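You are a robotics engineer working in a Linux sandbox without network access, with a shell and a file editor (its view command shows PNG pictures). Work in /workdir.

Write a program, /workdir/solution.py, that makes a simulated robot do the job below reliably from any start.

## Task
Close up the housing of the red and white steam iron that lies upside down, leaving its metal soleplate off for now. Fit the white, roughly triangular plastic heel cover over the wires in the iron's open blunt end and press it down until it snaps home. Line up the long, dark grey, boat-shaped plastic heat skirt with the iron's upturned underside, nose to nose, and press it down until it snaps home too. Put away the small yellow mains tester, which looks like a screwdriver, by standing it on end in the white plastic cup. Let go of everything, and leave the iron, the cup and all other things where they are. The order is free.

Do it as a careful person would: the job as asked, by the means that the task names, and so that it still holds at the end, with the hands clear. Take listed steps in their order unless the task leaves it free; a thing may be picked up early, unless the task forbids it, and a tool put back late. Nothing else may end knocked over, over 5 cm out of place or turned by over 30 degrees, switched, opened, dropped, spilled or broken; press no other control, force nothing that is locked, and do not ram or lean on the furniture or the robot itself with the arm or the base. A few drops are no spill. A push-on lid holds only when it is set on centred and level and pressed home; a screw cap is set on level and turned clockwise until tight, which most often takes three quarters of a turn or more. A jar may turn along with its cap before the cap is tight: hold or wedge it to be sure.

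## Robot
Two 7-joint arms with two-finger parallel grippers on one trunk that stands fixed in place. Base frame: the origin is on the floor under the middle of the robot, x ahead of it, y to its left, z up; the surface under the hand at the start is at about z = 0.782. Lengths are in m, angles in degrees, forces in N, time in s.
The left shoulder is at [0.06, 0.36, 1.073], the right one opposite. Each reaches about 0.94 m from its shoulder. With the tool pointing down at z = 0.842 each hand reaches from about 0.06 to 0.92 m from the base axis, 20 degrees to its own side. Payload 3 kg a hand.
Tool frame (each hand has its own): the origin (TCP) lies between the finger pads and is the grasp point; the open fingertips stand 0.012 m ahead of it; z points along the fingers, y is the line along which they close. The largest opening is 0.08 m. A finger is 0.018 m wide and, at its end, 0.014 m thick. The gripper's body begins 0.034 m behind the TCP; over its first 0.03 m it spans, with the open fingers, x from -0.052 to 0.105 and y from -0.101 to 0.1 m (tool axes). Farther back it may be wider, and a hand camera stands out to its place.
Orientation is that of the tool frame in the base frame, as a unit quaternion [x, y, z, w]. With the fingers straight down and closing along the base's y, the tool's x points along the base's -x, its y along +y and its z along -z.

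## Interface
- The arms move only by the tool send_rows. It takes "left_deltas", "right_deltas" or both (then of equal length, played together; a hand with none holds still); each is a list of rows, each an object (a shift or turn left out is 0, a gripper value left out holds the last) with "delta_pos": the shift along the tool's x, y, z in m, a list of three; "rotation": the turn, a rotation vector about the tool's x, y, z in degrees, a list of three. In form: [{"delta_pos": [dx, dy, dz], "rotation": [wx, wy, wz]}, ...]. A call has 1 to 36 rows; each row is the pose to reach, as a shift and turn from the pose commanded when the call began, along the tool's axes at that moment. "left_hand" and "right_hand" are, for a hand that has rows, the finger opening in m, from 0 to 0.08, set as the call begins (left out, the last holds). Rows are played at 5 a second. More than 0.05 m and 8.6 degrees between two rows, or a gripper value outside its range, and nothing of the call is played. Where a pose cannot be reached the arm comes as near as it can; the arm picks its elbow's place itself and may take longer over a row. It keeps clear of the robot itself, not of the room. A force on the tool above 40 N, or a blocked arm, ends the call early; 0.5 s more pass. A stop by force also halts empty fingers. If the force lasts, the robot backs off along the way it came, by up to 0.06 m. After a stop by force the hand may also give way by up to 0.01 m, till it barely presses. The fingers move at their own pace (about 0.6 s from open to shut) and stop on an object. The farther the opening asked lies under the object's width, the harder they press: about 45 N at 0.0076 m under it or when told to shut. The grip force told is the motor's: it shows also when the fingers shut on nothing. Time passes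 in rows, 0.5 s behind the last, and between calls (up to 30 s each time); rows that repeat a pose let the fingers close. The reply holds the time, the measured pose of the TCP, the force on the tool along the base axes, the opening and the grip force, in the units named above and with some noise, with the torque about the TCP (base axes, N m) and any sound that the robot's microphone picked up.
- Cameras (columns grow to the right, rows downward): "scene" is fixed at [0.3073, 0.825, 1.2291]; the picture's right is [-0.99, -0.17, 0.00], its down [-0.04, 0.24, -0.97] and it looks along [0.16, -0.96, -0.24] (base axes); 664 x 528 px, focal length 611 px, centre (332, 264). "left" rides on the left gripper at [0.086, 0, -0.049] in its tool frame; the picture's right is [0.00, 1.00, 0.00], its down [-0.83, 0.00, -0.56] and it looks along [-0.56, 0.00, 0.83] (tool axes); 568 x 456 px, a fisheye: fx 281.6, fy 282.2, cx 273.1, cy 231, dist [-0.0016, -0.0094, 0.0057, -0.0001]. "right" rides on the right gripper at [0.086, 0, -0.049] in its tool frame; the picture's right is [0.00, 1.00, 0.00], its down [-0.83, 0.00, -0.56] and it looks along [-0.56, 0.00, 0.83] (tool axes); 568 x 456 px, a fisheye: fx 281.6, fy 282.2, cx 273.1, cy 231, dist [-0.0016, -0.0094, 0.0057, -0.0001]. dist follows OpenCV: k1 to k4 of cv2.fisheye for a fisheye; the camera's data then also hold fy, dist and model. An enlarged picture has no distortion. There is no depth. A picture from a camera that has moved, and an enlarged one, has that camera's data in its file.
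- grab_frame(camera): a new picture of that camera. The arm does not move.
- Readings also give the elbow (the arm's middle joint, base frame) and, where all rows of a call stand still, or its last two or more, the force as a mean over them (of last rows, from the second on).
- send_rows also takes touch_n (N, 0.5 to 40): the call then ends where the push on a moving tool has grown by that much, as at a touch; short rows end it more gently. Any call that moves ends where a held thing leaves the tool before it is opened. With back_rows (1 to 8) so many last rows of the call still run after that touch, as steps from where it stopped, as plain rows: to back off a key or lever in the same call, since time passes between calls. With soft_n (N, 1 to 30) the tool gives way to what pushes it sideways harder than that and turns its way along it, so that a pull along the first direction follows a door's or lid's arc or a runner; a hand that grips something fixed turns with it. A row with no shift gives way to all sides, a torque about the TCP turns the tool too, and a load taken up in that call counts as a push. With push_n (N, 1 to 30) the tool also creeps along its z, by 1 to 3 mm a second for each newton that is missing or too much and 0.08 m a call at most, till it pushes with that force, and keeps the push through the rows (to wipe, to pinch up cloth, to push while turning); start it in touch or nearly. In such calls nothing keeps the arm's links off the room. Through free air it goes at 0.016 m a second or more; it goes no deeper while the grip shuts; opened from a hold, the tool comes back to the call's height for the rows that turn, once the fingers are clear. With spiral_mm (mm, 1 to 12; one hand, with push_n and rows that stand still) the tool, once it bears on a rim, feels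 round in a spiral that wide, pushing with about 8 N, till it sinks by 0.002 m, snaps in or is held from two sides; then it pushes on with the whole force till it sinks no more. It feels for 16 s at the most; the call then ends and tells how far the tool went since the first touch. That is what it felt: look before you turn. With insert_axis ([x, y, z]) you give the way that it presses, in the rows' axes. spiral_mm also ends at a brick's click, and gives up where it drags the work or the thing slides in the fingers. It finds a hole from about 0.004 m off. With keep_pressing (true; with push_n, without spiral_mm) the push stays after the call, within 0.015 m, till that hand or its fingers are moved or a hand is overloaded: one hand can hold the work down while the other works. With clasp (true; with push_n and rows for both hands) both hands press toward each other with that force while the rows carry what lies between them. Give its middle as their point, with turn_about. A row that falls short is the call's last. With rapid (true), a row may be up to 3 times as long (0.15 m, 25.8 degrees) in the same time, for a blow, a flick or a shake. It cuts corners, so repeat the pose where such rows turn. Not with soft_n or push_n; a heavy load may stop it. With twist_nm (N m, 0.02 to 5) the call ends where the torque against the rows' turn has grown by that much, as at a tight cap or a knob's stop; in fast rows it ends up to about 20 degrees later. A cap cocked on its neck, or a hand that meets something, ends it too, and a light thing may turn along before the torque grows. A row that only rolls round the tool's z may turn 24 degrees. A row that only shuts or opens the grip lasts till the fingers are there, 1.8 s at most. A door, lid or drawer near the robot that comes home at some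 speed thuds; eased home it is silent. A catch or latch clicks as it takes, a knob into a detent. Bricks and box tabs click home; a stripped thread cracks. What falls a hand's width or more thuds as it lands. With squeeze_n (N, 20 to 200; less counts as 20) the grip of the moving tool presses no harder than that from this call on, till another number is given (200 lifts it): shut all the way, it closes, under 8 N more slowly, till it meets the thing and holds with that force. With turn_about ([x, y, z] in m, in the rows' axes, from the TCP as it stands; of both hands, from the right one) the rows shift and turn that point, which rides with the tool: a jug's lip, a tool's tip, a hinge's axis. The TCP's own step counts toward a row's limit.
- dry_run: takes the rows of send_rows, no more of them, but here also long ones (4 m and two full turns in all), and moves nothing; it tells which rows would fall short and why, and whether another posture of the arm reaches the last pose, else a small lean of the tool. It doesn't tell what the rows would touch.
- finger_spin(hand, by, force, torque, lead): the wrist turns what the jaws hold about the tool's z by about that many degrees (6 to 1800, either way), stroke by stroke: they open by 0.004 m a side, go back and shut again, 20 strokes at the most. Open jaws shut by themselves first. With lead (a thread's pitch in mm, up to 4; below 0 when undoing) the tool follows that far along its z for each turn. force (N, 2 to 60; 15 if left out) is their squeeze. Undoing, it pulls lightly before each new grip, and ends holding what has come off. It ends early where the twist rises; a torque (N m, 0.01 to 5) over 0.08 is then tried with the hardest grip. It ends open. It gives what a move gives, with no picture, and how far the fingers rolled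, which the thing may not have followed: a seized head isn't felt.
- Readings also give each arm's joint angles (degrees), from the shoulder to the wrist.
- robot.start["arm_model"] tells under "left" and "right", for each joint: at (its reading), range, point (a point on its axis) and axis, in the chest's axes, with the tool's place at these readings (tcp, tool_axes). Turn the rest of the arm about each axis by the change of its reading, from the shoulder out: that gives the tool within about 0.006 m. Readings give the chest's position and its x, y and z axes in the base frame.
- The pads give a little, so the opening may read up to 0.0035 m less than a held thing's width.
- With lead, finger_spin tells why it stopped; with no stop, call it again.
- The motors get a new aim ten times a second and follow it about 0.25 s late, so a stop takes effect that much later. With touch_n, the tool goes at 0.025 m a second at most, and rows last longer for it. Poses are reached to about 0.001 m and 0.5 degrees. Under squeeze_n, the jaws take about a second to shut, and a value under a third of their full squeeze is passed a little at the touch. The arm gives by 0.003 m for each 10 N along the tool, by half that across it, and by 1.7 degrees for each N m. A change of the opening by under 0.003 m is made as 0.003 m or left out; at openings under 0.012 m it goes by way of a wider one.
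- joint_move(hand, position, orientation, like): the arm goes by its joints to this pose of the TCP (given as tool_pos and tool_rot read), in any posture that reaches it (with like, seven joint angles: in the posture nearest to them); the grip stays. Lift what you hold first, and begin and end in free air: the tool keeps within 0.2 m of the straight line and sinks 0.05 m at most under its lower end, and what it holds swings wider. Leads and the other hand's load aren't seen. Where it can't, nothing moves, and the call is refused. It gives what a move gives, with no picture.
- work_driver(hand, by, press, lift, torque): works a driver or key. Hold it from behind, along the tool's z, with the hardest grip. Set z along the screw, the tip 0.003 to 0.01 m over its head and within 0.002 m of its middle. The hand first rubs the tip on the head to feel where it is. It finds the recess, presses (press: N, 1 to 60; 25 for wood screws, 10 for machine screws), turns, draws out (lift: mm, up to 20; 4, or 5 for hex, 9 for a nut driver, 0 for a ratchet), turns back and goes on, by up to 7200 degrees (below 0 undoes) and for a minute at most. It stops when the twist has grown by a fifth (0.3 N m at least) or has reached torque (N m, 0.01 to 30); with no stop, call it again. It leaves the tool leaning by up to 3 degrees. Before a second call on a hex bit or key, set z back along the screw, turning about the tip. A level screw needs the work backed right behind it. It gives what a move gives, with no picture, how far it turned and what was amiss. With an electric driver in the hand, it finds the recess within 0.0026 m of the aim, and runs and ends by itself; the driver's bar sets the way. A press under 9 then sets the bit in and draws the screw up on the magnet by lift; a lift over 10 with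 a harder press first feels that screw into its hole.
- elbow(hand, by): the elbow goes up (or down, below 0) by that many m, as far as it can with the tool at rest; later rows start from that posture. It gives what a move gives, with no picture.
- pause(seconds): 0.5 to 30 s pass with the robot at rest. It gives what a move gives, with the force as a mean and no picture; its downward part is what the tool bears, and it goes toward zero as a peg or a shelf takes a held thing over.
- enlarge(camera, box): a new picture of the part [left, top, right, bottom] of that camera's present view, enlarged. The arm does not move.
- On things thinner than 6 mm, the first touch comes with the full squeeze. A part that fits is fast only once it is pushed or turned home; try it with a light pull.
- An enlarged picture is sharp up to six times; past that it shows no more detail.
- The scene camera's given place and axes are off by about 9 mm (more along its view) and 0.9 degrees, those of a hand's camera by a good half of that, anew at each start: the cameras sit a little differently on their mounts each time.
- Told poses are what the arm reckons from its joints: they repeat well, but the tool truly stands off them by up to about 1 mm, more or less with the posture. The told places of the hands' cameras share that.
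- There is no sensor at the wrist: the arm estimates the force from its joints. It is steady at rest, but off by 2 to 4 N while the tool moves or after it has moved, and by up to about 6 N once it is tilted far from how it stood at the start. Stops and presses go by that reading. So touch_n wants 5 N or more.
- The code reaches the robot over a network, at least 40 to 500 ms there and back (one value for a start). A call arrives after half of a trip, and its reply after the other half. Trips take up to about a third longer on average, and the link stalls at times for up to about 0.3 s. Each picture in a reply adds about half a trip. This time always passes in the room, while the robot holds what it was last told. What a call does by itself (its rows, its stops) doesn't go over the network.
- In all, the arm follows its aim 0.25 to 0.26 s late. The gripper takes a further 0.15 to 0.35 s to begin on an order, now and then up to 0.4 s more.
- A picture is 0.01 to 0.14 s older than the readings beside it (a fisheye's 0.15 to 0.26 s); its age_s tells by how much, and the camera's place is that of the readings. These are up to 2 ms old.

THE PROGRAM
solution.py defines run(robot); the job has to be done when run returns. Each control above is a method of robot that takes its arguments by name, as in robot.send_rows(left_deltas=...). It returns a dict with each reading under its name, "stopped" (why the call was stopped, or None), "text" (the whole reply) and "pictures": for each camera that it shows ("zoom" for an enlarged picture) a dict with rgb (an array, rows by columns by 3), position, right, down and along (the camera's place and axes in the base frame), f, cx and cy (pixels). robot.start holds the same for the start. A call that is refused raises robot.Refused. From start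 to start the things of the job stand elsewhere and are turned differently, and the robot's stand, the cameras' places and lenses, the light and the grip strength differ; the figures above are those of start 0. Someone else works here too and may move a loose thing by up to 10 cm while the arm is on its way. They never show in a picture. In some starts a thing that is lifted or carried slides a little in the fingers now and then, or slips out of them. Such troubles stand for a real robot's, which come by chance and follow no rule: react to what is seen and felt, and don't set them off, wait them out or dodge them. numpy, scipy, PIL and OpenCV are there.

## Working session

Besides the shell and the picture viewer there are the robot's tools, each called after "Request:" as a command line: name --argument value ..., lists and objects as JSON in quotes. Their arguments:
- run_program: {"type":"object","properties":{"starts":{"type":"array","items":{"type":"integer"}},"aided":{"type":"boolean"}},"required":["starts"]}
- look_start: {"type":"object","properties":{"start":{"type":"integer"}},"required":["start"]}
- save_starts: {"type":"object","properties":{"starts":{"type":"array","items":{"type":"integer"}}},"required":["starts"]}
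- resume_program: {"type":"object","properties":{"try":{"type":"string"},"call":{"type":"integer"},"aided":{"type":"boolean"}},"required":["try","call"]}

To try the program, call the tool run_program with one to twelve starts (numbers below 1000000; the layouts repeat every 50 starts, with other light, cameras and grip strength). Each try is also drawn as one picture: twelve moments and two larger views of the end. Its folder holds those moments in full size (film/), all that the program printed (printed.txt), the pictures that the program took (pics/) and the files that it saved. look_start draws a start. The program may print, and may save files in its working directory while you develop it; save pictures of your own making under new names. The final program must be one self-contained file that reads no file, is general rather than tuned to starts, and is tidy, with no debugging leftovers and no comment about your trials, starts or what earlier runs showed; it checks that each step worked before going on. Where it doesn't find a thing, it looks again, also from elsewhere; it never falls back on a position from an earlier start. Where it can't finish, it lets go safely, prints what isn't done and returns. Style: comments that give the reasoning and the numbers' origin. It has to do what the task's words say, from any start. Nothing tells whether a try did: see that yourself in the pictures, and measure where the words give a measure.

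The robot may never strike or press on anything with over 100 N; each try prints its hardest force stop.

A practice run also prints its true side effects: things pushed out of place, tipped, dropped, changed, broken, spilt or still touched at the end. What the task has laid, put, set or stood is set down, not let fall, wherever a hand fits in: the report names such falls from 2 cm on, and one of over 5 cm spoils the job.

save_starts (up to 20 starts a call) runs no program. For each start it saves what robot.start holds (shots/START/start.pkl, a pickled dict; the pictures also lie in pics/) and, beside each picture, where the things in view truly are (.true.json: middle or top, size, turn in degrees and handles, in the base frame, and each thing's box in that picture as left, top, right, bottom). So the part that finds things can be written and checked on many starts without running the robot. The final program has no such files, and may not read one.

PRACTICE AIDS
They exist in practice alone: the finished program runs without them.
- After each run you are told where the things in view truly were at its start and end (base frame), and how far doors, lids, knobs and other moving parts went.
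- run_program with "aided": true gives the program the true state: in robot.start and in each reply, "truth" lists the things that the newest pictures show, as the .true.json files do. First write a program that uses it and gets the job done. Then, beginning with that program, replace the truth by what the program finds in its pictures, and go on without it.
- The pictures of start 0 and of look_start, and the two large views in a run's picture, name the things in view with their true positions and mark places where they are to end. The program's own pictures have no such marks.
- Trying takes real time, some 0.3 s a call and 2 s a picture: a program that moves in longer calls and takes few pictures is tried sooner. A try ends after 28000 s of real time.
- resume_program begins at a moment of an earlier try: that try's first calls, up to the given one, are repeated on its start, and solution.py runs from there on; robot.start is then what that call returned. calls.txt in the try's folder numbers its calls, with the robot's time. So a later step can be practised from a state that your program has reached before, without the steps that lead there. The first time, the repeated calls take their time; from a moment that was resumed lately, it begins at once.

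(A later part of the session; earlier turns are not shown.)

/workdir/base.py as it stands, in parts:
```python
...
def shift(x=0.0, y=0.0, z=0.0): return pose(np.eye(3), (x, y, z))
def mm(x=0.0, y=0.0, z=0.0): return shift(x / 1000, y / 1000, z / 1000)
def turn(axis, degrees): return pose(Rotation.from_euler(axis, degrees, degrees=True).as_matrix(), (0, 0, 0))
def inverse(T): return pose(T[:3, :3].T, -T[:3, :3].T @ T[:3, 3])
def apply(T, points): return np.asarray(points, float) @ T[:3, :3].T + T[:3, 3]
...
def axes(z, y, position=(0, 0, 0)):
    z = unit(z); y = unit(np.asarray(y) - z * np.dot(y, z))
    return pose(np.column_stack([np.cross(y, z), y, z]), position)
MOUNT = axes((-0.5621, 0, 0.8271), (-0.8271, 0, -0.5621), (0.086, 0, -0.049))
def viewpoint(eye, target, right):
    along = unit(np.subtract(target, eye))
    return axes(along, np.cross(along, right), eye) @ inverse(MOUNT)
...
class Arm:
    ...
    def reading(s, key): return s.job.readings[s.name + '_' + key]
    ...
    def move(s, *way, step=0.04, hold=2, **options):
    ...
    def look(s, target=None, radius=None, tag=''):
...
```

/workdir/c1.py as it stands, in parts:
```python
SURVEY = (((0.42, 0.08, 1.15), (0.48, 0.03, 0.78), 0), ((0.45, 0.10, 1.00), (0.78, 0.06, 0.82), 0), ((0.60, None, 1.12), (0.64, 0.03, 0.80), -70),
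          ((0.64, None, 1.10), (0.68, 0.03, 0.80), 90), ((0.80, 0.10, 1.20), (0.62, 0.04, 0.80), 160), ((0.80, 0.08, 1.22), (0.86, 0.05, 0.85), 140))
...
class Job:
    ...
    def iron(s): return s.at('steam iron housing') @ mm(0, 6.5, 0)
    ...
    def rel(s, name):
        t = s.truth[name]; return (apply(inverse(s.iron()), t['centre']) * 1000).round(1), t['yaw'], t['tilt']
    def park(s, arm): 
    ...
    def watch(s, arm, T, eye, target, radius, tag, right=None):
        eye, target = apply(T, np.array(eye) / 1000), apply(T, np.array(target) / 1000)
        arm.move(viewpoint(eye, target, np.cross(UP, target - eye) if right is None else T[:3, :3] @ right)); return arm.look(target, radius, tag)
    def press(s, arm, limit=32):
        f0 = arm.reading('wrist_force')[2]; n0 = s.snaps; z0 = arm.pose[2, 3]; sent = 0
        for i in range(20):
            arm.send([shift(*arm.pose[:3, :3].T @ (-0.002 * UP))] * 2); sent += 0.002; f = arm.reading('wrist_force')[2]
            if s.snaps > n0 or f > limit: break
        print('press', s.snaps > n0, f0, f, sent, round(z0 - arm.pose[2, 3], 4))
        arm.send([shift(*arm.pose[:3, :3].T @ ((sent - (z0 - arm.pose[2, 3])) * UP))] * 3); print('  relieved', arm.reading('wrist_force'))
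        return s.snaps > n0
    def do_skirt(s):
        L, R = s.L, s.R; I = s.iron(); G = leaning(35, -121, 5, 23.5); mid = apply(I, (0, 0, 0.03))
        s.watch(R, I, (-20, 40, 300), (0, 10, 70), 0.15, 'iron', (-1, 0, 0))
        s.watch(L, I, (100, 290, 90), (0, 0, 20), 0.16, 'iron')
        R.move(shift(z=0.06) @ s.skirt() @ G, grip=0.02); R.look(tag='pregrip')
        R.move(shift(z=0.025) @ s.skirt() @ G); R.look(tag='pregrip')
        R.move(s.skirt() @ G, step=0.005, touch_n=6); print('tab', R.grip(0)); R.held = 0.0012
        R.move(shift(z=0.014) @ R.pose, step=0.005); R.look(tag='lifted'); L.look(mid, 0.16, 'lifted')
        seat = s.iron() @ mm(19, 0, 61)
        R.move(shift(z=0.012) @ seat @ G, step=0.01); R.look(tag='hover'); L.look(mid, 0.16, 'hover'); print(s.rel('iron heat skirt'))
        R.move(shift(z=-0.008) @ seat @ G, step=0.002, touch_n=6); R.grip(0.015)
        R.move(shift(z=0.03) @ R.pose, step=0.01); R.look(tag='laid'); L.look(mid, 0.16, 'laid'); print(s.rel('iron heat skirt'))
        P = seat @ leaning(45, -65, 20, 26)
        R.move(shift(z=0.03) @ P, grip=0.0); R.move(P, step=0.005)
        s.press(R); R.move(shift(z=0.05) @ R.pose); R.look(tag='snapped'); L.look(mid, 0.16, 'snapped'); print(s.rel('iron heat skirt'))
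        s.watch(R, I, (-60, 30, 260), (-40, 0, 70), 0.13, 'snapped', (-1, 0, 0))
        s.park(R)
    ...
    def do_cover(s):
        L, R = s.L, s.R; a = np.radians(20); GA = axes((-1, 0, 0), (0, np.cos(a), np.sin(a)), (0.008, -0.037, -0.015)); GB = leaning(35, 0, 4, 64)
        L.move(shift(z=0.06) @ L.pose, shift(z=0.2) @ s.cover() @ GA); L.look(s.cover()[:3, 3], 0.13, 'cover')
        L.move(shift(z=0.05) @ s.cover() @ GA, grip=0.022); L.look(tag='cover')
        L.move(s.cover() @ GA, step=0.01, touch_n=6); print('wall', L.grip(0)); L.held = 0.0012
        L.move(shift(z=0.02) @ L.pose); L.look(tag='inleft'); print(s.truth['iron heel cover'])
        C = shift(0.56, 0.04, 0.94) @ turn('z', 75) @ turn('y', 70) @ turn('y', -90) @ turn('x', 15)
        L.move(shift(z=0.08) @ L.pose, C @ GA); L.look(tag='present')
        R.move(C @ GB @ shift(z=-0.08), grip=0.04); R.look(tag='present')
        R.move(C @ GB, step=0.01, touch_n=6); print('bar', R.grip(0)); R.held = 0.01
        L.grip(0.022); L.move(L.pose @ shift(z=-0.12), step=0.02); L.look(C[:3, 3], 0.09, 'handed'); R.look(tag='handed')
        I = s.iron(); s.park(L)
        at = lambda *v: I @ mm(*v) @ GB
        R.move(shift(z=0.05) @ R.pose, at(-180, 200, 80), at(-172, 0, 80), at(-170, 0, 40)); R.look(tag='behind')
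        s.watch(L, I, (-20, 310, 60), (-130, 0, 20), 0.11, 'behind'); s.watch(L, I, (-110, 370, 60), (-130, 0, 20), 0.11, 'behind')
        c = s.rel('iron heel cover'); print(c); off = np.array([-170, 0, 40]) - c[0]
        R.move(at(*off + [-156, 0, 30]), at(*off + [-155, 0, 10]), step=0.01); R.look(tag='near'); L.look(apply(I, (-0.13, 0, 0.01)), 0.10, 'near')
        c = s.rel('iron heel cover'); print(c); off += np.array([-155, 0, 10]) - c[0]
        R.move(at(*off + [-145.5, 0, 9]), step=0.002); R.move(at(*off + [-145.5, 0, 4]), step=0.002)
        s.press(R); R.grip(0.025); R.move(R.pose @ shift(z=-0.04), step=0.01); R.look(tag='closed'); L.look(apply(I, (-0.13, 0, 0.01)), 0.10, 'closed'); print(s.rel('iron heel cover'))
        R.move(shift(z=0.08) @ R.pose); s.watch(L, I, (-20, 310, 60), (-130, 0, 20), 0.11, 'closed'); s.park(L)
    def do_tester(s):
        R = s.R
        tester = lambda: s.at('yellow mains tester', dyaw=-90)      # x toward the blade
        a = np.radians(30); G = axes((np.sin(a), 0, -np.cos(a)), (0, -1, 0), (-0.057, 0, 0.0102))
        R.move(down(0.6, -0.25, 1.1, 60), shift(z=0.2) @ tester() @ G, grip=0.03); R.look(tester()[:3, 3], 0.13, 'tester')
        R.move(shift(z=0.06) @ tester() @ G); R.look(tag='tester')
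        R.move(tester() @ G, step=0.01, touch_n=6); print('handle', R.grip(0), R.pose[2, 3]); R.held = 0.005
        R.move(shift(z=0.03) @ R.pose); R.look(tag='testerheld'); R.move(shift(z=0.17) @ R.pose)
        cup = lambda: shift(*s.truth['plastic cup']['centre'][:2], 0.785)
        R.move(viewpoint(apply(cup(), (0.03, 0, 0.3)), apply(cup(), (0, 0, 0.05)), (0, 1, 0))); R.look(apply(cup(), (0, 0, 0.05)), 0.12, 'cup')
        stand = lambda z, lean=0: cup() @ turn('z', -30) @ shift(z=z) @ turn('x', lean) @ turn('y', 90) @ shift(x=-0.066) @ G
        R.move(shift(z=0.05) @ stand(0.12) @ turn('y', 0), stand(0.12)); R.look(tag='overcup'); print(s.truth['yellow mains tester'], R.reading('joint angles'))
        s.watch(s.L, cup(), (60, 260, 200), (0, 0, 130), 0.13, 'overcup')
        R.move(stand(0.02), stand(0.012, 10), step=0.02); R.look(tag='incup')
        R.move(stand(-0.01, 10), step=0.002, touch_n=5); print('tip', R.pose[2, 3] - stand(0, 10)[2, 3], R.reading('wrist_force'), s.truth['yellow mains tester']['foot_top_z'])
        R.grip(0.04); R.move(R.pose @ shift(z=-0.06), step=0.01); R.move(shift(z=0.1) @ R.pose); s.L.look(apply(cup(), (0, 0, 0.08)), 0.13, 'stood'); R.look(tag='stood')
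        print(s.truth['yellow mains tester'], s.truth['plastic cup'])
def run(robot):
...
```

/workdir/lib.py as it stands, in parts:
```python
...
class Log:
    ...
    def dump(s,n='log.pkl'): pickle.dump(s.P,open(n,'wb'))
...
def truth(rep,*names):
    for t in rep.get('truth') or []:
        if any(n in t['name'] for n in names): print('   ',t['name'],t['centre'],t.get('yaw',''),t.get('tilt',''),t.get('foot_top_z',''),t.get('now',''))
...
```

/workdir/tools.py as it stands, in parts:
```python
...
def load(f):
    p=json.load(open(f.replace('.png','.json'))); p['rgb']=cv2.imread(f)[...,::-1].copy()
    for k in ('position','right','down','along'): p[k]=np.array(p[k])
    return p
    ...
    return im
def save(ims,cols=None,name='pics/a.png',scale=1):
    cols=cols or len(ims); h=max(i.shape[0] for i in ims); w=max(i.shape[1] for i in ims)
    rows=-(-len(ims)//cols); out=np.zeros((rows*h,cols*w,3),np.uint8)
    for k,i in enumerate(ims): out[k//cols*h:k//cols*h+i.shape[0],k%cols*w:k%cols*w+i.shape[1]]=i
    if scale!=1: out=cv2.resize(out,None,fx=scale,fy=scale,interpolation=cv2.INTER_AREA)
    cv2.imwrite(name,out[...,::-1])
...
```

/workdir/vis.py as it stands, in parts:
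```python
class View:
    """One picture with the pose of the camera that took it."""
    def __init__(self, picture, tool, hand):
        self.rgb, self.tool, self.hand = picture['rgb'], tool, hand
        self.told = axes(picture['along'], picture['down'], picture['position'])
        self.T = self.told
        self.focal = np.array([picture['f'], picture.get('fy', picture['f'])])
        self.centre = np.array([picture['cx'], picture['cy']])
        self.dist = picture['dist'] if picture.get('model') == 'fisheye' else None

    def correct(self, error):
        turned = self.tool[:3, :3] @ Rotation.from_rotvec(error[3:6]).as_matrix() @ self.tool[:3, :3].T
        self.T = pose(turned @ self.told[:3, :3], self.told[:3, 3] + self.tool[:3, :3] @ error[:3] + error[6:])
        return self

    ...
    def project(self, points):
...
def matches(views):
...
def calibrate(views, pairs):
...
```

```bash
cd /workdir && python - <<'EOF'
s=open('c1.py').read()
s=s.replace("(0.64, 0.03, 0.80), -70)","(0.64, 0.03, 0.80), -50)")
s=s.replace("s.watch(L, I, (-20, 310, 60), (-130, 0, 20), 0.11, 'behind'); s.watch(L, I, (-110, 370, 60), (-130, 0, 20), 0.11, 'behind')","s.watch(L, I, (-60, 350, 100), (-80, 0, 20), 0.14, 'behind')")
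s=s.replace("L.look(apply(I, (-0.13, 0, 0.01)), 0.10,","L.look(apply(I, (-0.08, 0, 0.02)), 0.14,").replace("s.watch(L, I, (-20, 310, 60), (-130, 0, 20), 0.11, 'closed'); ","")
s=s.replace("""        R.move(viewpoint(apply(cup(), (0.03, 0, 0.3)), apply(cup(), (0, 0, 0.05)), (0, 1, 0))); R.look(apply(cup(), (0, 0, 0.05)), 0.12, 'cup')\n""","""        s.watch(s.L, cup(), (40, 280, 230), (0, 0, 130), 0.15, 'cup')\n""")
s=s.replace("s.watch(s.L, cup(), (60, 260, 200), (0, 0, 130), 0.13, 'overcup')","s.L.look(apply(cup(), (0, 0, 0.14)), 0.15, 'overcup')")
s=s.replace("; print(s.truth['yellow mains tester'], R.reading('joint angles'))","").replace("; print(s.truth['iron heel cover'])","")
s=s.replace("print(s.truth['yellow mains tester'], s.truth['plastic cup'])","print(s.truth['yellow mains tester']['tilt'])")
s=s.replace("; print('  relieved', arm.reading('wrist_force'))","")
s=s.replace("return (apply(inverse(s.iron()), t['centre']) * 1000).round(1), t['yaw'], t['tilt']","return (apply(inverse(s.iron()), t['centre']) * 1000).round(1), t['yaw'], t['tilt']").replace("; print(s.rel('iron heat skirt'))","").replace("print(c); ","")
s=s.replace("f0, f, sent, round","f, round(sent, 3), round")
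open('c1.py','w').write(s)
EOF
cat base.py c1.py > solution.py
```

```text
(no output)
```

Request:
run_program --starts '[1,4,18,37,45,28]' --aided true

```text
start 1: the program ran to its end; ended at 240 s after 134 calls; force stops 0; side effects: none; picture: runs/021_start1/film.png
truly, at the start (base frame, m): steam iron housing middle [0.901, -0.016, 0.867], turned 66.0 degrees; yellow mains tester middle [0.486, -0.08, 0.788], turned -90.0 degrees; plastic cup middle [0.385, 0.064, 0.83], turned 39.0 degrees; iron soleplate middle [0.713, -0.085, 0.815], turned 147.0 degrees; black rag middle [0.676, -0.375, 0.799], its own corners [[0.662, -0.21, 0.785], [0.586, -0.525, 0.785], [0.706, -0.524, 0.785], [0.779, -0.232, 0.809]], 56% lying open; large fibre router front antenna middle [0.814, 0.421, 0.838], turned to 4.4 degrees (shut 4.0, open 95.0); iron heel cover middle [0.541, 0.149, 0.789], turned -56.0 degrees; bit case lid middle [0.779, 0.15, 0.819], turned to -0.0 degrees (shut 0.0, open 165.0); red steam seal middle [0.733, 0.112, 0.809], turned -90.0 degrees; screwdriver bit case middle [0.776, 0.158, 0.81], turned -63.0 degrees; large fibre router middle [0.885, 0.346, 0.831], turned -40.0 degrees; steel spring clip middle [0.793, -0.36, 0.808], turned -148.0 degrees; pliers handle middle [0.822, -0.315, 0.812], turned to 0.0 degrees (shut 0.0, open 32.0); iron heat skirt middle [0.882, 0.016, 0.941], turned 57.0 degrees; long red screwdriver middle [0.783, -0.189, 0.816], turned -87.0 degrees
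truly, at the end (base frame, m): steam iron housing middle [0.902, -0.016, 0.867], turned 66.0 degrees; yellow mains tester middle [0.376, 0.049, 0.848], turned 60.0 degrees; plastic cup middle [0.385, 0.064, 0.83], turned 39.0 degrees; iron soleplate middle [0.713, -0.085, 0.815], turned 147.0 degrees; red steam seal middle [0.733, 0.112, 0.809], turned -90.0 degrees; steel terminal screw middle [0.767, -0.143, 0.823], turned to 0.0 degrees (shut 0.0, open 1080.0); bit case lid middle [0.779, 0.15, 0.819], turned to -0.0 degrees (shut 0.0, open 165.0); screwdriver bit case middle [0.776, 0.158, 0.81], turned -63.0 degrees; brass terminal screw middle [0.789, -0.11, 0.823], turned to 360.0 degrees (shut 0.0, open 1080.0)
truly, parts that move: large fibre router front antenna turns from 4 (shut) to 95 (open) degrees: 4.4 at the start, 4.4 to 4.4 on the way, 4.4 at the end; bit case lid turns from 0 (shut) to 165 (open) degrees: -0 at the start, -0 to -0 on the way, -0 at the end; pliers handle turns from 0 (shut) to 32 (open) degrees: 0 at the start, 0 to 0 on the way, 0 at the end; fan motor shaft turns from 0 (shut) to 360 (open) degrees: -0 at the start, -0 to -0 on the way, -0 at the end; large fibre router back antenna turns from 18 (shut) to 95 (open) degrees: 17.7 at the start, 17.7 to 17.7 on the way, 17.7 at the end; skirt's neutral contact slides from 0 (shut) to 2 (open) mm: -0 at the start, -0 to -0 on the way, -0 at the end; skirt's live contact slides from 0 (shut) to 2 (open) mm: -0 at the start, -0 to -0 on the way, -0 at the end; steel terminal screw turns from 0 (shut) to 1080 (open) degrees: 0 at the start, 0 to 0 on the way, 0 at the end
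  MOVE left 22.5 [0.725 0.102 1.135] [-34.   79.7  65.4] [  78.   73. -100.   81.   85.   98.  119.] 
tab 0.0027
press True 20.3 0.022 0.0061
wall 0.0042
bar 0.0144
press True 26.2 0.02 0.0025
(array([-146. ,    1.8,    2. ]), 66.0, 0)
handle 0.012 0.7987
tip -0.0005313536205017177 [-1.0, 0.9, 1.7] [0.783, 0.915]
164

start 4: the program ran to its end; ended at 142 s after 82 calls; force stops 0; side effects: none; picture: runs/021_start4/film.png
truly, at the start (base frame, m): steam iron housing middle [0.951, -0.066, 0.867], turned 66.0 degrees; yellow mains tester middle [0.536, -0.13, 0.788], turned -90.0 degrees; plastic cup middle [0.347, -0.049, 0.83], turned 26.0 degrees; iron heel cover middle [0.591, 0.099, 0.789], turned -56.0 degrees; iron soleplate middle [0.763, -0.135, 0.815], turned 147.0 degrees; black rag middle [0.726, -0.425, 0.799], its own corners [[0.712, -0.26, 0.785], [0.636, -0.575, 0.785], [0.756, -0.574, 0.785], [0.829, -0.282, 0.809]], 56% lying open; red steam seal middle [0.783, 0.062, 0.809], turned -90.0 degrees; bit case lid middle [0.829, 0.1, 0.819], turned to -0.0 degrees (shut 0.0, open 165.0); large fibre router front antenna middle [0.864, 0.371, 0.838], turned to 4.4 degrees (shut 4.0, open 95.0); screwdriver bit case middle [0.826, 0.108, 0.81], turned -63.0 degrees; iron heat skirt middle [0.932, -0.034, 0.941], turned 57.0 degrees
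truly, at the end (base frame, m): steam iron housing middle [0.951, -0.066, 0.867], turned 66.0 degrees; yellow mains tester middle [0.536, -0.13, 0.788], turned -90.0 degrees; plastic cup middle [0.347, -0.049, 0.83], turned 26.0 degrees; iron heel cover middle [0.527, 0.037, 0.789], turned 20.0 degrees; red steam seal middle [0.783, 0.062, 0.809], turned -90.0 degrees; bit case lid middle [0.829, 0.1, 0.819], turned to -0.0 degrees (shut 0.0, open 165.0); screwdriver bit case middle [0.826, 0.108, 0.81], turned -63.0 degrees; iron soleplate middle [0.763, -0.135, 0.815], turned 147.0 degrees; iron heat skirt middle [0.944, -0.042, 0.941], turned 67.0 degrees; braided iron cord middle [0.947, -0.044, 0.825]; black rag middle [0.726, -0.425, 0.799], its own corners [[0.712, -0.26, 0.785], [0.636, -0.575, 0.785], [0.756, -0.574, 0.785], [0.829, -0.282, 0.809]], 56% lying open; iron plug middle [0.986, 0.065, 0.826], turned 146.0 degrees; large fibre router middle [0.935, 0.296, 0.831], turned -40.0 degrees; large fibre router front antenna middle [0.864, 0.371, 0.838], turned to 4.4 degrees (shut 4.0, open 95.0); fan motor shaft middle [0.839, -0.644, 0.913], turned to -0.0 degrees (shut 0.0, open 360.0); power adapter box middle [0.93, 0.302, 0.797], turned -40.0 degrees
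truly, parts that move: bit case lid turns from 0 (shut) to 165 (open) degrees: -0 at the start, -0 to -0 on the way, -0 at the end; large fibre router front antenna turns from 4 (shut) to 95 (open) degrees: 4.4 at the start, 4.4 to 4.4 on the way, 4.4 at the end; fan motor shaft turns from 0 (shut) to 360 (open) degrees: -0 at the start, -0 to -0 on the way, -0 at the end; large fibre router back antenna turns from 18 (shut) to 95 (open) degrees: 17.7 at the start, 17.7 to 17.7 on the way, 17.7 at the end; large fibre router power button slides from 0 (shut) to 2 (open) mm: -0 at the start, -0 to -0 on the way, -0 at the end; skirt's neutral contact slides from 0 (shut) to 2 (open) mm: -0 at the start, -0 to -0 on the way, -0 at the end; skirt's live contact slides from 0 (shut) to 2 (open) mm: -0 at the start, -0 to -0 on the way, -0 at the end; brass terminal screw turns from 0 (shut) to 1080 (open) degrees: 360 at the start, 360 to 360 on the way, 360 at the end
  MOVE left 22.4 [0.725 0.102 1.135] [-33.6  79.6  65. ] [ 78.  71. -98.  81.  85.  97. 119.] 
tab 0.0027
press False 36.2 0.034 0.0085
wall 0.0041
SETBACK 141.5 lost: stopped in row 16 (left hand): the held thing left the tool; the commanded pose is now the measured one

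start 18: the program ran to its end; ended at 208 s after 132 calls; force stops 0; side effects: none; picture: runs/021_start18/film.png
truly, at the start (base frame, m): steam iron housing middle [0.901, -0.116, 0.867], turned 66.0 degrees; yellow mains tester middle [0.486, -0.18, 0.788], turned -90.0 degrees; plastic cup middle [0.325, -0.035, 0.83], turned 12.0 degrees; iron heel cover middle [0.541, 0.049, 0.789], turned -56.0 degrees; bit case lid middle [0.779, 0.05, 0.819], turned to -0.0 degrees (shut 0.0, open 165.0); red steam seal middle [0.733, 0.012, 0.809], turned -90.0 degrees; screwdriver bit case middle [0.776, 0.058, 0.81], turned -63.0 degrees; large fibre router front antenna middle [0.814, 0.321, 0.838], turned to 4.4 degrees (shut 4.0, open 95.0); large fibre router middle [0.885, 0.246, 0.831], turned -40.0 degrees; black rag middle [0.676, -0.475, 0.799], its own corners [[0.662, -0.31, 0.785], [0.586, -0.625, 0.785], [0.706, -0.624, 0.785], [0.779, -0.332, 0.809]], 56% lying open; iron soleplate middle [0.713, -0.185, 0.815], turned 147.0 degrees
truly, at the end (base frame, m): steam iron housing middle [0.901, -0.116, 0.867], turned 66.0 degrees; yellow mains tester middle [0.317, -0.05, 0.848], turned 60.0 degrees; plastic cup middle [0.325, -0.035, 0.83], turned 12.0 degrees; iron soleplate middle [0.713, -0.185, 0.815], turned 147.0 degrees; red steam seal middle [0.733, 0.012, 0.809], turned -90.0 degrees; small screw middle [0.744, -0.004, 0.809], turned 120.0 degrees
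truly, parts that move: bit case lid turns from 0 (shut) to 165 (open) degrees: -0 at the start, -0 to -0 on the way, -0 at the end; large fibre router front antenna turns from 4 (shut) to 95 (open) degrees: 4.4 at the start, 4.4 to 4.4 on the way, 4.4 at the end; fan motor shaft turns from 0 (shut) to 360 (open) degrees: -0 at the start, -0 to -0 on the way, -0 at the end; pliers handle turns from 0 (shut) to 32 (open) degrees: 0 at the start, 0 to 0 on the way, 0 at the end; large fibre router back antenna turns from 18 (shut) to 95 (open) degrees: 17.7 at the start, 17.7 to 17.7 on the way, 17.7 at the end; large fibre router power button slides from 0 (shut) to 2 (open) mm: -0 at the start, -0 to -0 on the way, -0 at the end; skirt's neutral contact slides from 0 (shut) to 2 (open) mm: -0 at the start, -0 to -0 on the way, -0 at the end; skirt's live contact slides from 0 (shut) to 2 (open) mm: -0 at the start, -0 to -0 on the way, -0 at the end
  MOVE left 18.9 [0.725 0.102 1.135] [-33.9  81.1  65.5] [ 78.  72. -99.  81.  85.  97. 119.] 
tab 0.0028
press True 21.5 0.022 0.0055
wall 0.0041
bar 0.0143
press True 19.4 0.016 0.0019
(array([-146.9,    1.4,    2. ]), 66.0, 0)
handle 0.012 0.7981
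tip -0.0009313536205016737 [2.7, -1.7, -0.3] [0.783, 0.915]
164

start 37: the program ran to its end; ended at 196 s after 131 calls; force stops 0; side effects: none; picture: runs/021_start37/film.png
truly, at the start (base frame, m): steam iron housing middle [0.951, -0.116, 0.867], turned 66.0 degrees; yellow mains tester middle [0.536, -0.18, 0.788], turned -90.0 degrees; plastic cup middle [0.334, -0.148, 0.83], turned 115.0 degrees; iron heel cover middle [0.591, 0.049, 0.789], turned -56.0 degrees; large fibre router front antenna middle [0.864, 0.321, 0.838], turned to 4.4 degrees (shut 4.0, open 95.0); bit case lid middle [0.829, 0.05, 0.819], turned to -0.0 degrees (shut 0.0, open 165.0); red steam seal middle [0.783, 0.012, 0.809], turned -90.0 degrees; screwdriver bit case middle [0.826, 0.058, 0.81], turned -63.0 degrees; large fibre router middle [0.935, 0.246, 0.831], turned -40.0 degrees; power adapter box middle [0.93, 0.252, 0.797], turned -40.0 degrees; iron heat skirt middle [0.932, -0.084, 0.941], turned 57.0 degrees
truly, at the end (base frame, m): steam iron housing middle [0.952, -0.114, 0.867], turned 66.0 degrees; yellow mains tester middle [0.326, -0.164, 0.848], turned 60.0 degrees; plastic cup middle [0.334, -0.148, 0.83], turned 115.0 degrees
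truly, parts that move: large fibre router front antenna turns from 4 (shut) to 95 (open) degrees: 4.4 at the start, 4.4 to 4.4 on the way, 4.4 at the end; bit case lid turns from 0 (shut) to 165 (open) degrees: -0 at the start, -0 to -0 on the way, -0 at the end; large fibre router back antenna turns from 18 (shut) to 95 (open) degrees: 17.7 at the start, 17.7 to 17.7 on the way, 17.7 at the end; large fibre router power button slides from 0 (shut) to 2 (open) mm: -0 at the start, -0 to -0 on the way, -0 at the end; brass terminal screw turns from 0 (shut) to 1080 (open) degrees: 360 at the start, 360 to 360 on the way, 360 at the end; steel terminal screw turns from 0 (shut) to 1080 (open) degrees: 0 at the start, 0 to 0 on the way, 0 at the end; skirt's neutral contact slides from 0 (shut) to 2 (open) mm: -0 at the start, -0 to -0 on the way, -0 at the end; skirt's live contact slides from 0 (shut) to 2 (open) mm: -0 at the start, -0 to -0 on the way, -0 at the end
  MOVE left 18.9 [0.725 0.102 1.135] [-33.6  78.7  65.6] [ 78.  72. -99.  81.  84.  97. 118.] 
tab 0.0027
press True 23.7 0.02 0.004
wall 0.004
bar 0.0143
press True 19.9 0.016 0.0023
(array([-146.5,    0.5,    2. ]), 66.0, 0)
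handle 0.012 0.7977
tip -0.00013135362050165078 [-1.6, -1.7, -0.9] [0.783, 0.915]
164

start 45: the program ran to its end; ended at 109 s after 76 calls; force stops 0; side effects: none; picture: runs/021_start45/film.png
truly, at the start (base frame, m): steam iron housing middle [0.951, -0.116, 0.867], turned 66.0 degrees; yellow mains tester middle [0.536, -0.18, 0.788], turned -90.0 degrees; plastic cup middle [0.328, -0.147, 0.83], turned -23.0 degrees; iron heel cover middle [0.591, 0.049, 0.789], turned -56.0 degrees; black rag middle [0.726, -0.475, 0.799], its own corners [[0.712, -0.31, 0.785], [0.636, -0.625, 0.785], [0.756, -0.624, 0.785], [0.829, -0.332, 0.809]], 56% lying open
truly, at the end (base frame, m): steam iron housing middle [0.952, -0.116, 0.867], turned 66.0 degrees; yellow mains tester middle [0.536, -0.18, 0.788], turned -90.0 degrees; plastic cup middle [0.328, -0.147, 0.83], turned -23.0 degrees; iron heel cover middle [0.588, 0.01, 0.789], turned -58.0 degrees; red steam seal middle [0.783, 0.012, 0.809], turned -90.0 degrees; bit case lid middle [0.829, 0.05, 0.819], turned to -0.0 degrees (shut 0.0, open 165.0); screwdriver bit case middle [0.826, 0.058, 0.81], turned -63.0 degrees; iron soleplate middle [0.763, -0.185, 0.815], turned 147.0 degrees; braided iron cord middle [0.947, -0.094, 0.825]; iron heat skirt middle [0.953, -0.096, 0.941], turned 66.0 degrees; black rag middle [0.726, -0.475, 0.799], its own corners [[0.712, -0.31, 0.785], [0.636, -0.625, 0.785], [0.756, -0.624, 0.785], [0.829, -0.332, 0.809]], 56% lying open; iron plug middle [0.986, 0.015, 0.826], turned 146.0 degrees; large fibre router front antenna middle [0.864, 0.321, 0.838], turned to 4.4 degrees (shut 4.0, open 95.0); large fibre router middle [0.935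, 0.246, 0.831], turned -40.0 degrees; power adapter box middle [0.93, 0.252, 0.797], turned -40.0 degrees; large fibre router back antenna middle [1.024, 0.08, 0.87], turned to 17.7 degrees (shut 18.0, open 95.0)
truly, parts that move: bit case lid turns from 0 (shut) to 165 (open) degrees: -0 at the start, -0 to -0 on the way, -0 at the end; large fibre router front antenna turns from 4 (shut) to 95 (open) degrees: 4.4 at the start, 4.4 to 4.4 on the way, 4.4 at the end; large fibre router back antenna turns from 18 (shut) to 95 (open) degrees: 17.7 at the start, 17.7 to 17.7 on the way, 17.7 at the end; large fibre router power button slides from 0 (shut) to 2 (open) mm: -0 at the start, -0 to -0 on the way, -0 at the end; skirt's neutral contact slides from 0 (shut) to 2 (open) mm: -0 at the start, -0 to -0 on the way, -0 at the end; skirt's live contact slides from 0 (shut) to 2 (open) mm: -0 at the start, -0 to -0 on the way, -0 at the end; brass terminal screw turns from 0 (shut) to 1080 (open) degrees: 360 at the start, 360 to 360 on the way, 360 at the end; steel terminal screw turns from 0 (shut) to 1080 (open) degrees: 0 at the start, 0 to 0 on the way, 0 at the end
  MOVE left 19.1 [0.725 0.102 1.135] [-33.7  77.6  65.9] [  77.   76. -103.   81.   89.  101.  119.] 
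tab 0.0025
press True 21.3 0.022 0.0056
wall 0.004
SETBACK 109.1 lost: stopped in row 4 (left hand): the held thing left the tool; the commanded pose is now the measured one

start 28: the program ran to its end; ended at 238 s after 136 calls; force stops 0; side effects: none; picture: runs/021_start28/film.png
truly, at the start (base frame, m): steam iron housing middle [0.901, -0.116, 0.867], turned 66.0 degrees; yellow mains tester middle [0.486, -0.18, 0.788], turned -90.0 degrees; plastic cup middle [0.315, -0.065, 0.83], turned -86.0 degrees; bit case lid middle [0.779, 0.05, 0.819], turned to -0.0 degrees (shut 0.0, open 165.0); screwdriver bit case middle [0.776, 0.058, 0.81], turned -63.0 degrees; red steam seal middle [0.733, 0.012, 0.809], turned -90.0 degrees; iron heat skirt middle [0.882, -0.084, 0.941], turned 57.0 degrees; large fibre router front antenna middle [0.814, 0.321, 0.838], turned to 4.4 degrees (shut 4.0, open 95.0); large fibre router middle [0.885, 0.246, 0.831], turned -40.0 degrees; iron heel cover middle [0.541, 0.049, 0.789], turned -56.0 degrees; skirt screw middle [0.902, 0.09, 0.81], turned 165.0 degrees; large fibre router back antenna middle [0.974, 0.08, 0.87], turned to 17.7 degrees (shut 18.0, open 95.0); power adapter box middle [0.88, 0.252, 0.797], turned -40.0 degrees; iron plug middle [0.936, 0.015, 0.826], turned 146.0 degrees; braided iron cord middle [0.897, -0.094, 0.825]; black rag middle [0.676, -0.475, 0.799], its own corners [[0.662, -0.31, 0.785], [0.586, -0.625, 0.785], [0.706, -0.624, 0.785], [0.779, -0.332, 0.809]], 56% lying open
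truly, at the end (base frame, m): steam iron housing middle [0.902, -0.114, 0.867], turned 66.0 degrees; yellow mains tester middle [0.306, -0.079, 0.848], turned 60.0 degrees; plastic cup middle [0.315, -0.065, 0.83], turned -86.0 degrees; iron soleplate middle [0.713, -0.185, 0.815], turned 147.0 degrees
truly, parts that move: bit case lid turns from 0 (shut) to 165 (open) degrees: -0 at the start, -0 to -0 on the way, -0 at the end; large fibre router front antenna turns from 4 (shut) to 95 (open) degrees: 4.4 at the start, 4.4 to 4.4 on the way, 4.4 at the end; large fibre router back antenna turns from 18 (shut) to 95 (open) degrees: 17.7 at the start, 17.7 to 17.7 on the way, 17.7 at the end; pliers handle turns from 0 (shut) to 32 (open) degrees: 0 at the start, 0 to 0 on the way, 0 at the end; fan motor shaft turns from 0 (shut) to 360 (open) degrees: -0 at the start, -0 to -0 on the way, -0 at the end; large fibre router power button slides from 0 (shut) to 2 (open) mm: -0 at the start, -0 to -0 on the way, -0 at the end; skirt's neutral contact slides from 0 (shut) to 2 (open) mm: -0 at the start, -0 to -0 on the way, -0 at the end; skirt's live contact slides from 0 (shut) to 2 (open) mm: -0 at the start, -0 to -0 on the way, -0 at the end
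  MOVE left 21.9 [0.725 0.102 1.135] [-34.5  79.4  66.3] [  78.   73. -100.   81.   86.   98.  119.] 
tab 0.0026
press False 34.1 0.032 0.0078
wall 0.0041
bar 0.0144
press True 19.6 0.014 0.0021
(array([-146.5,    0.5,    2. ]), 66.0, 0)
handle 0.012 0.7986
tip -0.0008313536205016847 [1.9, -1.8, -0.4] [0.783, 0.915]
164
```

```bash
cd /workdir
cat > s3.py <<'EOF'
exec(open('base.py').read())
np.set_printoptions(suppress=True,precision=1,linewidth=150)
for s in (1,4,28,45):
    P=pickle.load(open('runs/021_start%d/log.pkl'%s,'rb')); print(s)
    for p in P:
        if p['hand']=='right' and p['tag'] in ('pregrip','lifted','hover','laid','snapped'):
            h=p['truth']['steam iron housing']; k=p['truth']['iron heat skirt']; I=shift(*h['centre'])@turn('z',h['yaw'])@mm(0,6.5,0); S=shift(*k['centre'])@turn('z',k['yaw'])
            print('  ',p['tag'],p['time'],h['centre'],h['yaw'],apply(inverse(I),k['centre'])*1000,k['yaw'],k['tilt'],k['foot_top_z'],'tcp',apply(inverse(S),p['T'][:3,3])*1000)
EOF
python s3.py; grep -n "" runs/021_start45/calls.txt | tail -8
```

```text
1
   pregrip 64.5 [0.901, -0.016, 0.867] 66.0 [21.5 23.9 74. ] 57.0 0 [0.928, 0.954] tcp [-120.5    5.3   70.4]
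   pregrip 66.4 [0.901, -0.016, 0.867] 66.0 [21.5 23.9 74. ] 57.0 0 [0.928, 0.954] tcp [-120.7    5.4   35.2]
   lifted 73.5 [0.901, -0.016, 0.867] 66.0 [20.6 23.5 86. ] 57.0 1 [0.939, 0.968] tcp [-120.6    5.5   12.8]
   hover 76.9 [0.901, -0.016, 0.867] 66.0 [18.2 -0.6 86. ] 66.0 0 [0.939, 0.966] tcp [-120.5    5.1   10.6]
   laid 85.1 [0.901, -0.016, 0.867] 66.0 [19.1 -0.2 75. ] 66.0 0 [0.929, 0.955] tcp [-121.1    5.6   40.6]
   snapped 107.2 [0.901, -0.016, 0.867] 66.0 [19.1 -0.2 74. ] 66.0 0 [0.928, 0.954] tcp [-65.3  19.3  57.3]
   snapped 109.9 [0.901, -0.016, 0.867] 66.0 [19.1 -0.2 74. ] 66.0 0 [0.928, 0.954] tcp [-70.3  59.6  92.1]
4
   pregrip 66.6 [0.951, -0.066, 0.867] 66.0 [21.5 23.9 74. ] 57.0 0 [0.928, 0.954] tcp [-121.3    5.3   70.6]
   pregrip 68.6 [0.951, -0.066, 0.867] 66.0 [21.5 23.9 74. ] 57.0 0 [0.928, 0.954] tcp [-120.7    4.7   35.5]
   lifted 75.7 [0.951, -0.066, 0.867] 66.0 [20.2 24.4 86. ] 57.0 1 [0.939, 0.968] tcp [-120.1    4.6   12.1]
   hover 79.1 [0.951, -0.066, 0.867] 66.0 [18.7 10.6 73. ] 67.0 1 [0.925, 0.956] tcp [-120.9   -3.    24.9]
   laid 86.4 [0.951, -0.066, 0.867] 66.0 [19.1  9.7 74. ] 67.0 0 [0.928, 0.954] tcp [-121.    -2.3   52.7]
   snapped 116.5 [0.951, -0.066, 0.867] 66.0 [19.1  9.7 74. ] 67.0 0 [0.928, 0.954] tcp [-64.7  10.4  54.6]
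   snapped 119.3 [0.951, -0.066, 0.867] 66.0 [19.1  9.7 74. ] 67.0 0 [0.928, 0.954] tcp [-68.7  51.2  91.9]
28
   pregrip 62.6 [0.901, -0.116, 0.867] 66.0 [21.5 23.9 74. ] 57.0 0 [0.928, 0.954] tcp [-120.6    4.8   70. ]
   pregrip 64.4 [0.901, -0.116, 0.867] 66.0 [21.5 23.9 74. ] 57.0 0 [0.928, 0.954] tcp [-121.     4.9   35.9]
   lifted 71.3 [0.901, -0.116, 0.867] 66.0 [21.  22.6 87. ] 57.0 0 [0.94, 0.967] tcp [-121.     7.1   11.3]
   hover 74.5 [0.901, -0.116, 0.867] 66.0 [19.  -2.4 85. ] 66.0 0 [0.939, 0.966] tcp [-121.2    6.9   11.5]
   laid 82.5 [0.901, -0.116, 0.867] 66.0 [19.9 -2.  75. ] 66.0 0 [0.929, 0.955] tcp [-122.5    7.3   41. ]
   snapped 110.0 [0.901, -0.116, 0.867] 66.0 [20.8 -1.6 74. ] 66.0 0 [0.928, 0.954] tcp [-66.1  21.6  54.5]
   snapped 112.5 [0.901, -0.116, 0.867] 66.0 [20.8 -1.6 74. ] 66.0 0 [0.928, 0.954] tcp [-71.8  60.9  92.1]
45
   pregrip 56.9 [0.951, -0.116, 0.867] 66.0 [21.5 23.9 74. ] 57.0 0 [0.928, 0.954] tcp [-121.6    4.5   71.2]
   pregrip 58.2 [0.951, -0.116, 0.867] 66.0 [21.5 23.9 74. ] 57.0 0 [0.928, 0.954] tcp [-121.     5.3   34.8]
   lifted 64.0 [0.951, -0.116, 0.867] 66.0 [21.5 23.9 87. ] 57.0 1 [0.94, 0.968] tcp [-120.8    5.3   12. ]
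   hover 66.3 [0.951, -0.116, 0.867] 66.0 [17.7 -1.9 84. ] 66.0 0 [0.937, 0.965] tcp [-120.4    5.9   11.9]
   laid 72.8 [0.952, -0.117, 0.867] 66.0 [19.6  1.1 75. ] 66.0 0 [0.929, 0.955] tcp [-120.5    5.1   41.4]
   snapped 90.3 [0.952, -0.116, 0.867] 66.0 [18.7  0.7 74. ] 66.0 0 [0.928, 0.954] tcp [-64.3  19.8  57.5]
   snapped 92.1 [0.952, -0.116, 0.867] 66.0 [18.7  0.7 74. ] 66.0 0 [0.928, 0.954] tcp [-70.2  59.1  92.1]
69:69 99.3 s enlarge
70:70 101.1 s send_rows
71:71 101.2 s grab_frame
72:72 104.2 s send_rows
73:73 106.5 s send_rows
74:74 107.7 s send_rows
75:75 107.8 s grab_frame
76:76 109.1 s send_rows
```

```bash
cd /workdir && python - <<'EOF'
s=open('vis.py').read()
s=s.replace("self.told = axes(picture['along'], picture['down'], picture['position'])","self.told = axes(picture['along'], picture['down'], (tool @ MOUNT)[:3, 3])")
open('vis.py','w').write(s)
EOF
cat > off.py <<'EOF'
exec(open('base.py').read()); exec(open('vis.py').read())
import os,glob,time
np.set_printoptions(suppress=True,precision=2,linewidth=170)
def load(run):
    P=pickle.load(open('runs/%s/log.pkl'%run,'rb')); V=[]
    for p in P:
        v=View(p,p['T'],p['hand']); v.tag=p['tag']; v.truth=p['truth']; V.append(v)
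    f='runs/%s/cal.pkl'%run
    if not os.path.exists(f):
        S=[v for v in V if v.tag=='survey']; c,r,s=calibrate(S,matches(S)); pickle.dump(c,open(f,'wb'))
        print(run,np.median(abs(r)).round(3),len(r),[np.r_[c[h][:3]*1000,np.degrees(c[h][3:6]),c[h][6:]*1000] for h in c])
    c=pickle.load(open(f,'rb'))
    for v in V: v.correct(c[v.hand])
    return V
def pick(V,*tags,hand=None): return [v for v in V if v.tag in tags and hand in (None,v.hand[0])]
def tpose(v,name):
    t=v.truth[name]; return shift(*t['centre'])@turn('z',t['yaw'])
def tiron(v): return tpose(v,'steam iron housing')@mm(0,6.5,0)
def tskirt(v): return tpose(v,'iron heat skirt')@mm(0,0,-13)
def rect(v,T,xr,yr,res=0.25,grid=10,gain=1.0):
    xs=np.arange(xr[0],xr[1],res); ys=np.arange(yr[1],yr[0],-res); x,y=np.meshgrid(xs,ys)
    im=cv2.remap(v.rgb,v.project(apply(T,np.stack([x,y,0*x],-1)/1000)).astype(np.float32),None,cv2.INTER_CUBIC)
    im=np.clip(255*(im/255.)**(1/gain),0,255).astype(np.uint8)
    if grid:
        ov=im.copy()
        for i in range(int(np.ceil(xr[0]/grid)),int(xr[1]/grid)+1):
            u=int(round((i*grid-xr[0])/res)); cv2.line(ov,(u,0),(u,len(ys)),(0,255,0) if i%5 else (255,255,0),1)
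        for i in range(int(np.ceil(yr[0]/grid)),int(yr[1]/grid)+1):
            u=int(round((yr[1]-i*grid)/res)); cv2.line(ov,(0,u),(len(xs),u),(0,255,0) if i%5 else (255,255,0),1)
        im=cv2.addWeighted(im,0.8,ov,0.2,0)
        for i in range(int(np.ceil(xr[0]/grid/2)),int(xr[1]/grid/2)+1): cv2.putText(im,str(i*2*grid),(int((i*2*grid-xr[0])/res)-12,12),0,0.4,(255,0,255),1)
        for i in range(int(np.ceil(yr[0]/grid/2)),int(yr[1]/grid/2)+1): cv2.putText(im,str(i*2*grid),(0,int((yr[1]-i*2*grid)/res)+4),0,0.4,(255,0,255),1)
    return im
def save(ims,cols=None,name='pics/a.png',scale=1):
    cols=cols or len(ims); h=max(i.shape[0] for i in ims); w=max(i.shape[1] for i in ims)
    rows=-(-len(ims)//cols); out=np.zeros((rows*h,cols*w,3),np.uint8)
    for k,i in enumerate(ims): out[k//cols*h:k//cols*h+i.shape[0],k%cols*w:k%cols*w+i.shape[1]]=i
    if scale!=1: out=cv2.resize(out,None,fx=scale,fy=scale,interpolation=cv2.INTER_AREA)
    cv2.imwrite(name,out[...,::-1])
RUNS=['020_start0']+['021_start%d'%s for s in (1,4,18,37,45,28)]
EOF
cat > s3.py <<'EOF'
exec(open('off.py').read())
A=[load(r) for r in RUNS]
V=A[0]; a=pick(V,'iron',hand='r')[0]; b=pick(V,'snapped',hand='r')[1]; c=pick(A[3],'hover',hand='r')[0]; d=pick(A[4],'behind',hand='r')[0]
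save([rect(v,tskirt(v)@mm(z=4),(-150,140),(-75,75),res=0.33,gain=1.6) for v in (a,b,c,d)],2)
EOF
python s3.py
```

```text
020_start0 0.478 8183 [array([-7.4 ,  0.66,  0.67,  0.18, -0.1 , -0.44, -0.11,  1.24, -0.37]), array([ 5.52,  0.8 , -0.73, -0.52, -0.38,  0.04,  0.  ,  0.  ,  0.  ])]
021_start1 0.431 8183 [array([ 1.74,  3.62, -0.84,  0.14,  0.62, -0.34,  0.65,  0.56, -0.34]), array([ 0.08,  3.76, -3.88,  0.18, -0.3 ,  0.54,  0.  ,  0.  ,  0.  ])]
021_start4 0.52 6547 [array([-0.56, -5.34, -1.57,  0.36, -0.33, -0.53, -0.37,  0.73, -1.67]), array([-5.84,  4.25,  4.6 , -0.49,  0.01, -0.24,  0.  ,  0.  ,  0.  ])]
021_start18 0.486 7498 [array([-3.78,  9.84,  3.67, -0.02, -0.18, -0.7 , -0.57,  1.49, -0.12]), array([-1.9 ,  3.77,  3.63,  0.39, -0.09, -0.13,  0.  ,  0.  ,  0.  ])]
021_start37 0.674 5332 [array([-3.01, -1.48, -3.45,  0.  ,  0.28,  0.05, -0.48,  0.88,  0.04]), array([-0.47, -2.09, -2.62, -0.32,  0.39,  0.54,  0.  ,  0.  ,  0.  ])]
021_start45 0.575 5968 [array([ 1.7 ,  1.34, -0.63, -0.06, -0.  ,  0.39,  0.88,  0.29,  0.33]), array([ 2.95, -0.15, -5.36, -0.  ,  0.25, -0.34,  0.  ,  0.  ,  0.  ])]
021_start28 0.434 8383 [array([ 4.84, -3.07,  3.31, -0.11,  0.16,  0.  ,  0.37, -0.46, -0.59]), array([ 2.44,  3.79, -2.52,  0.26, -0.28,  0.68,  0.  ,  0.  ,  0.  ])]
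```

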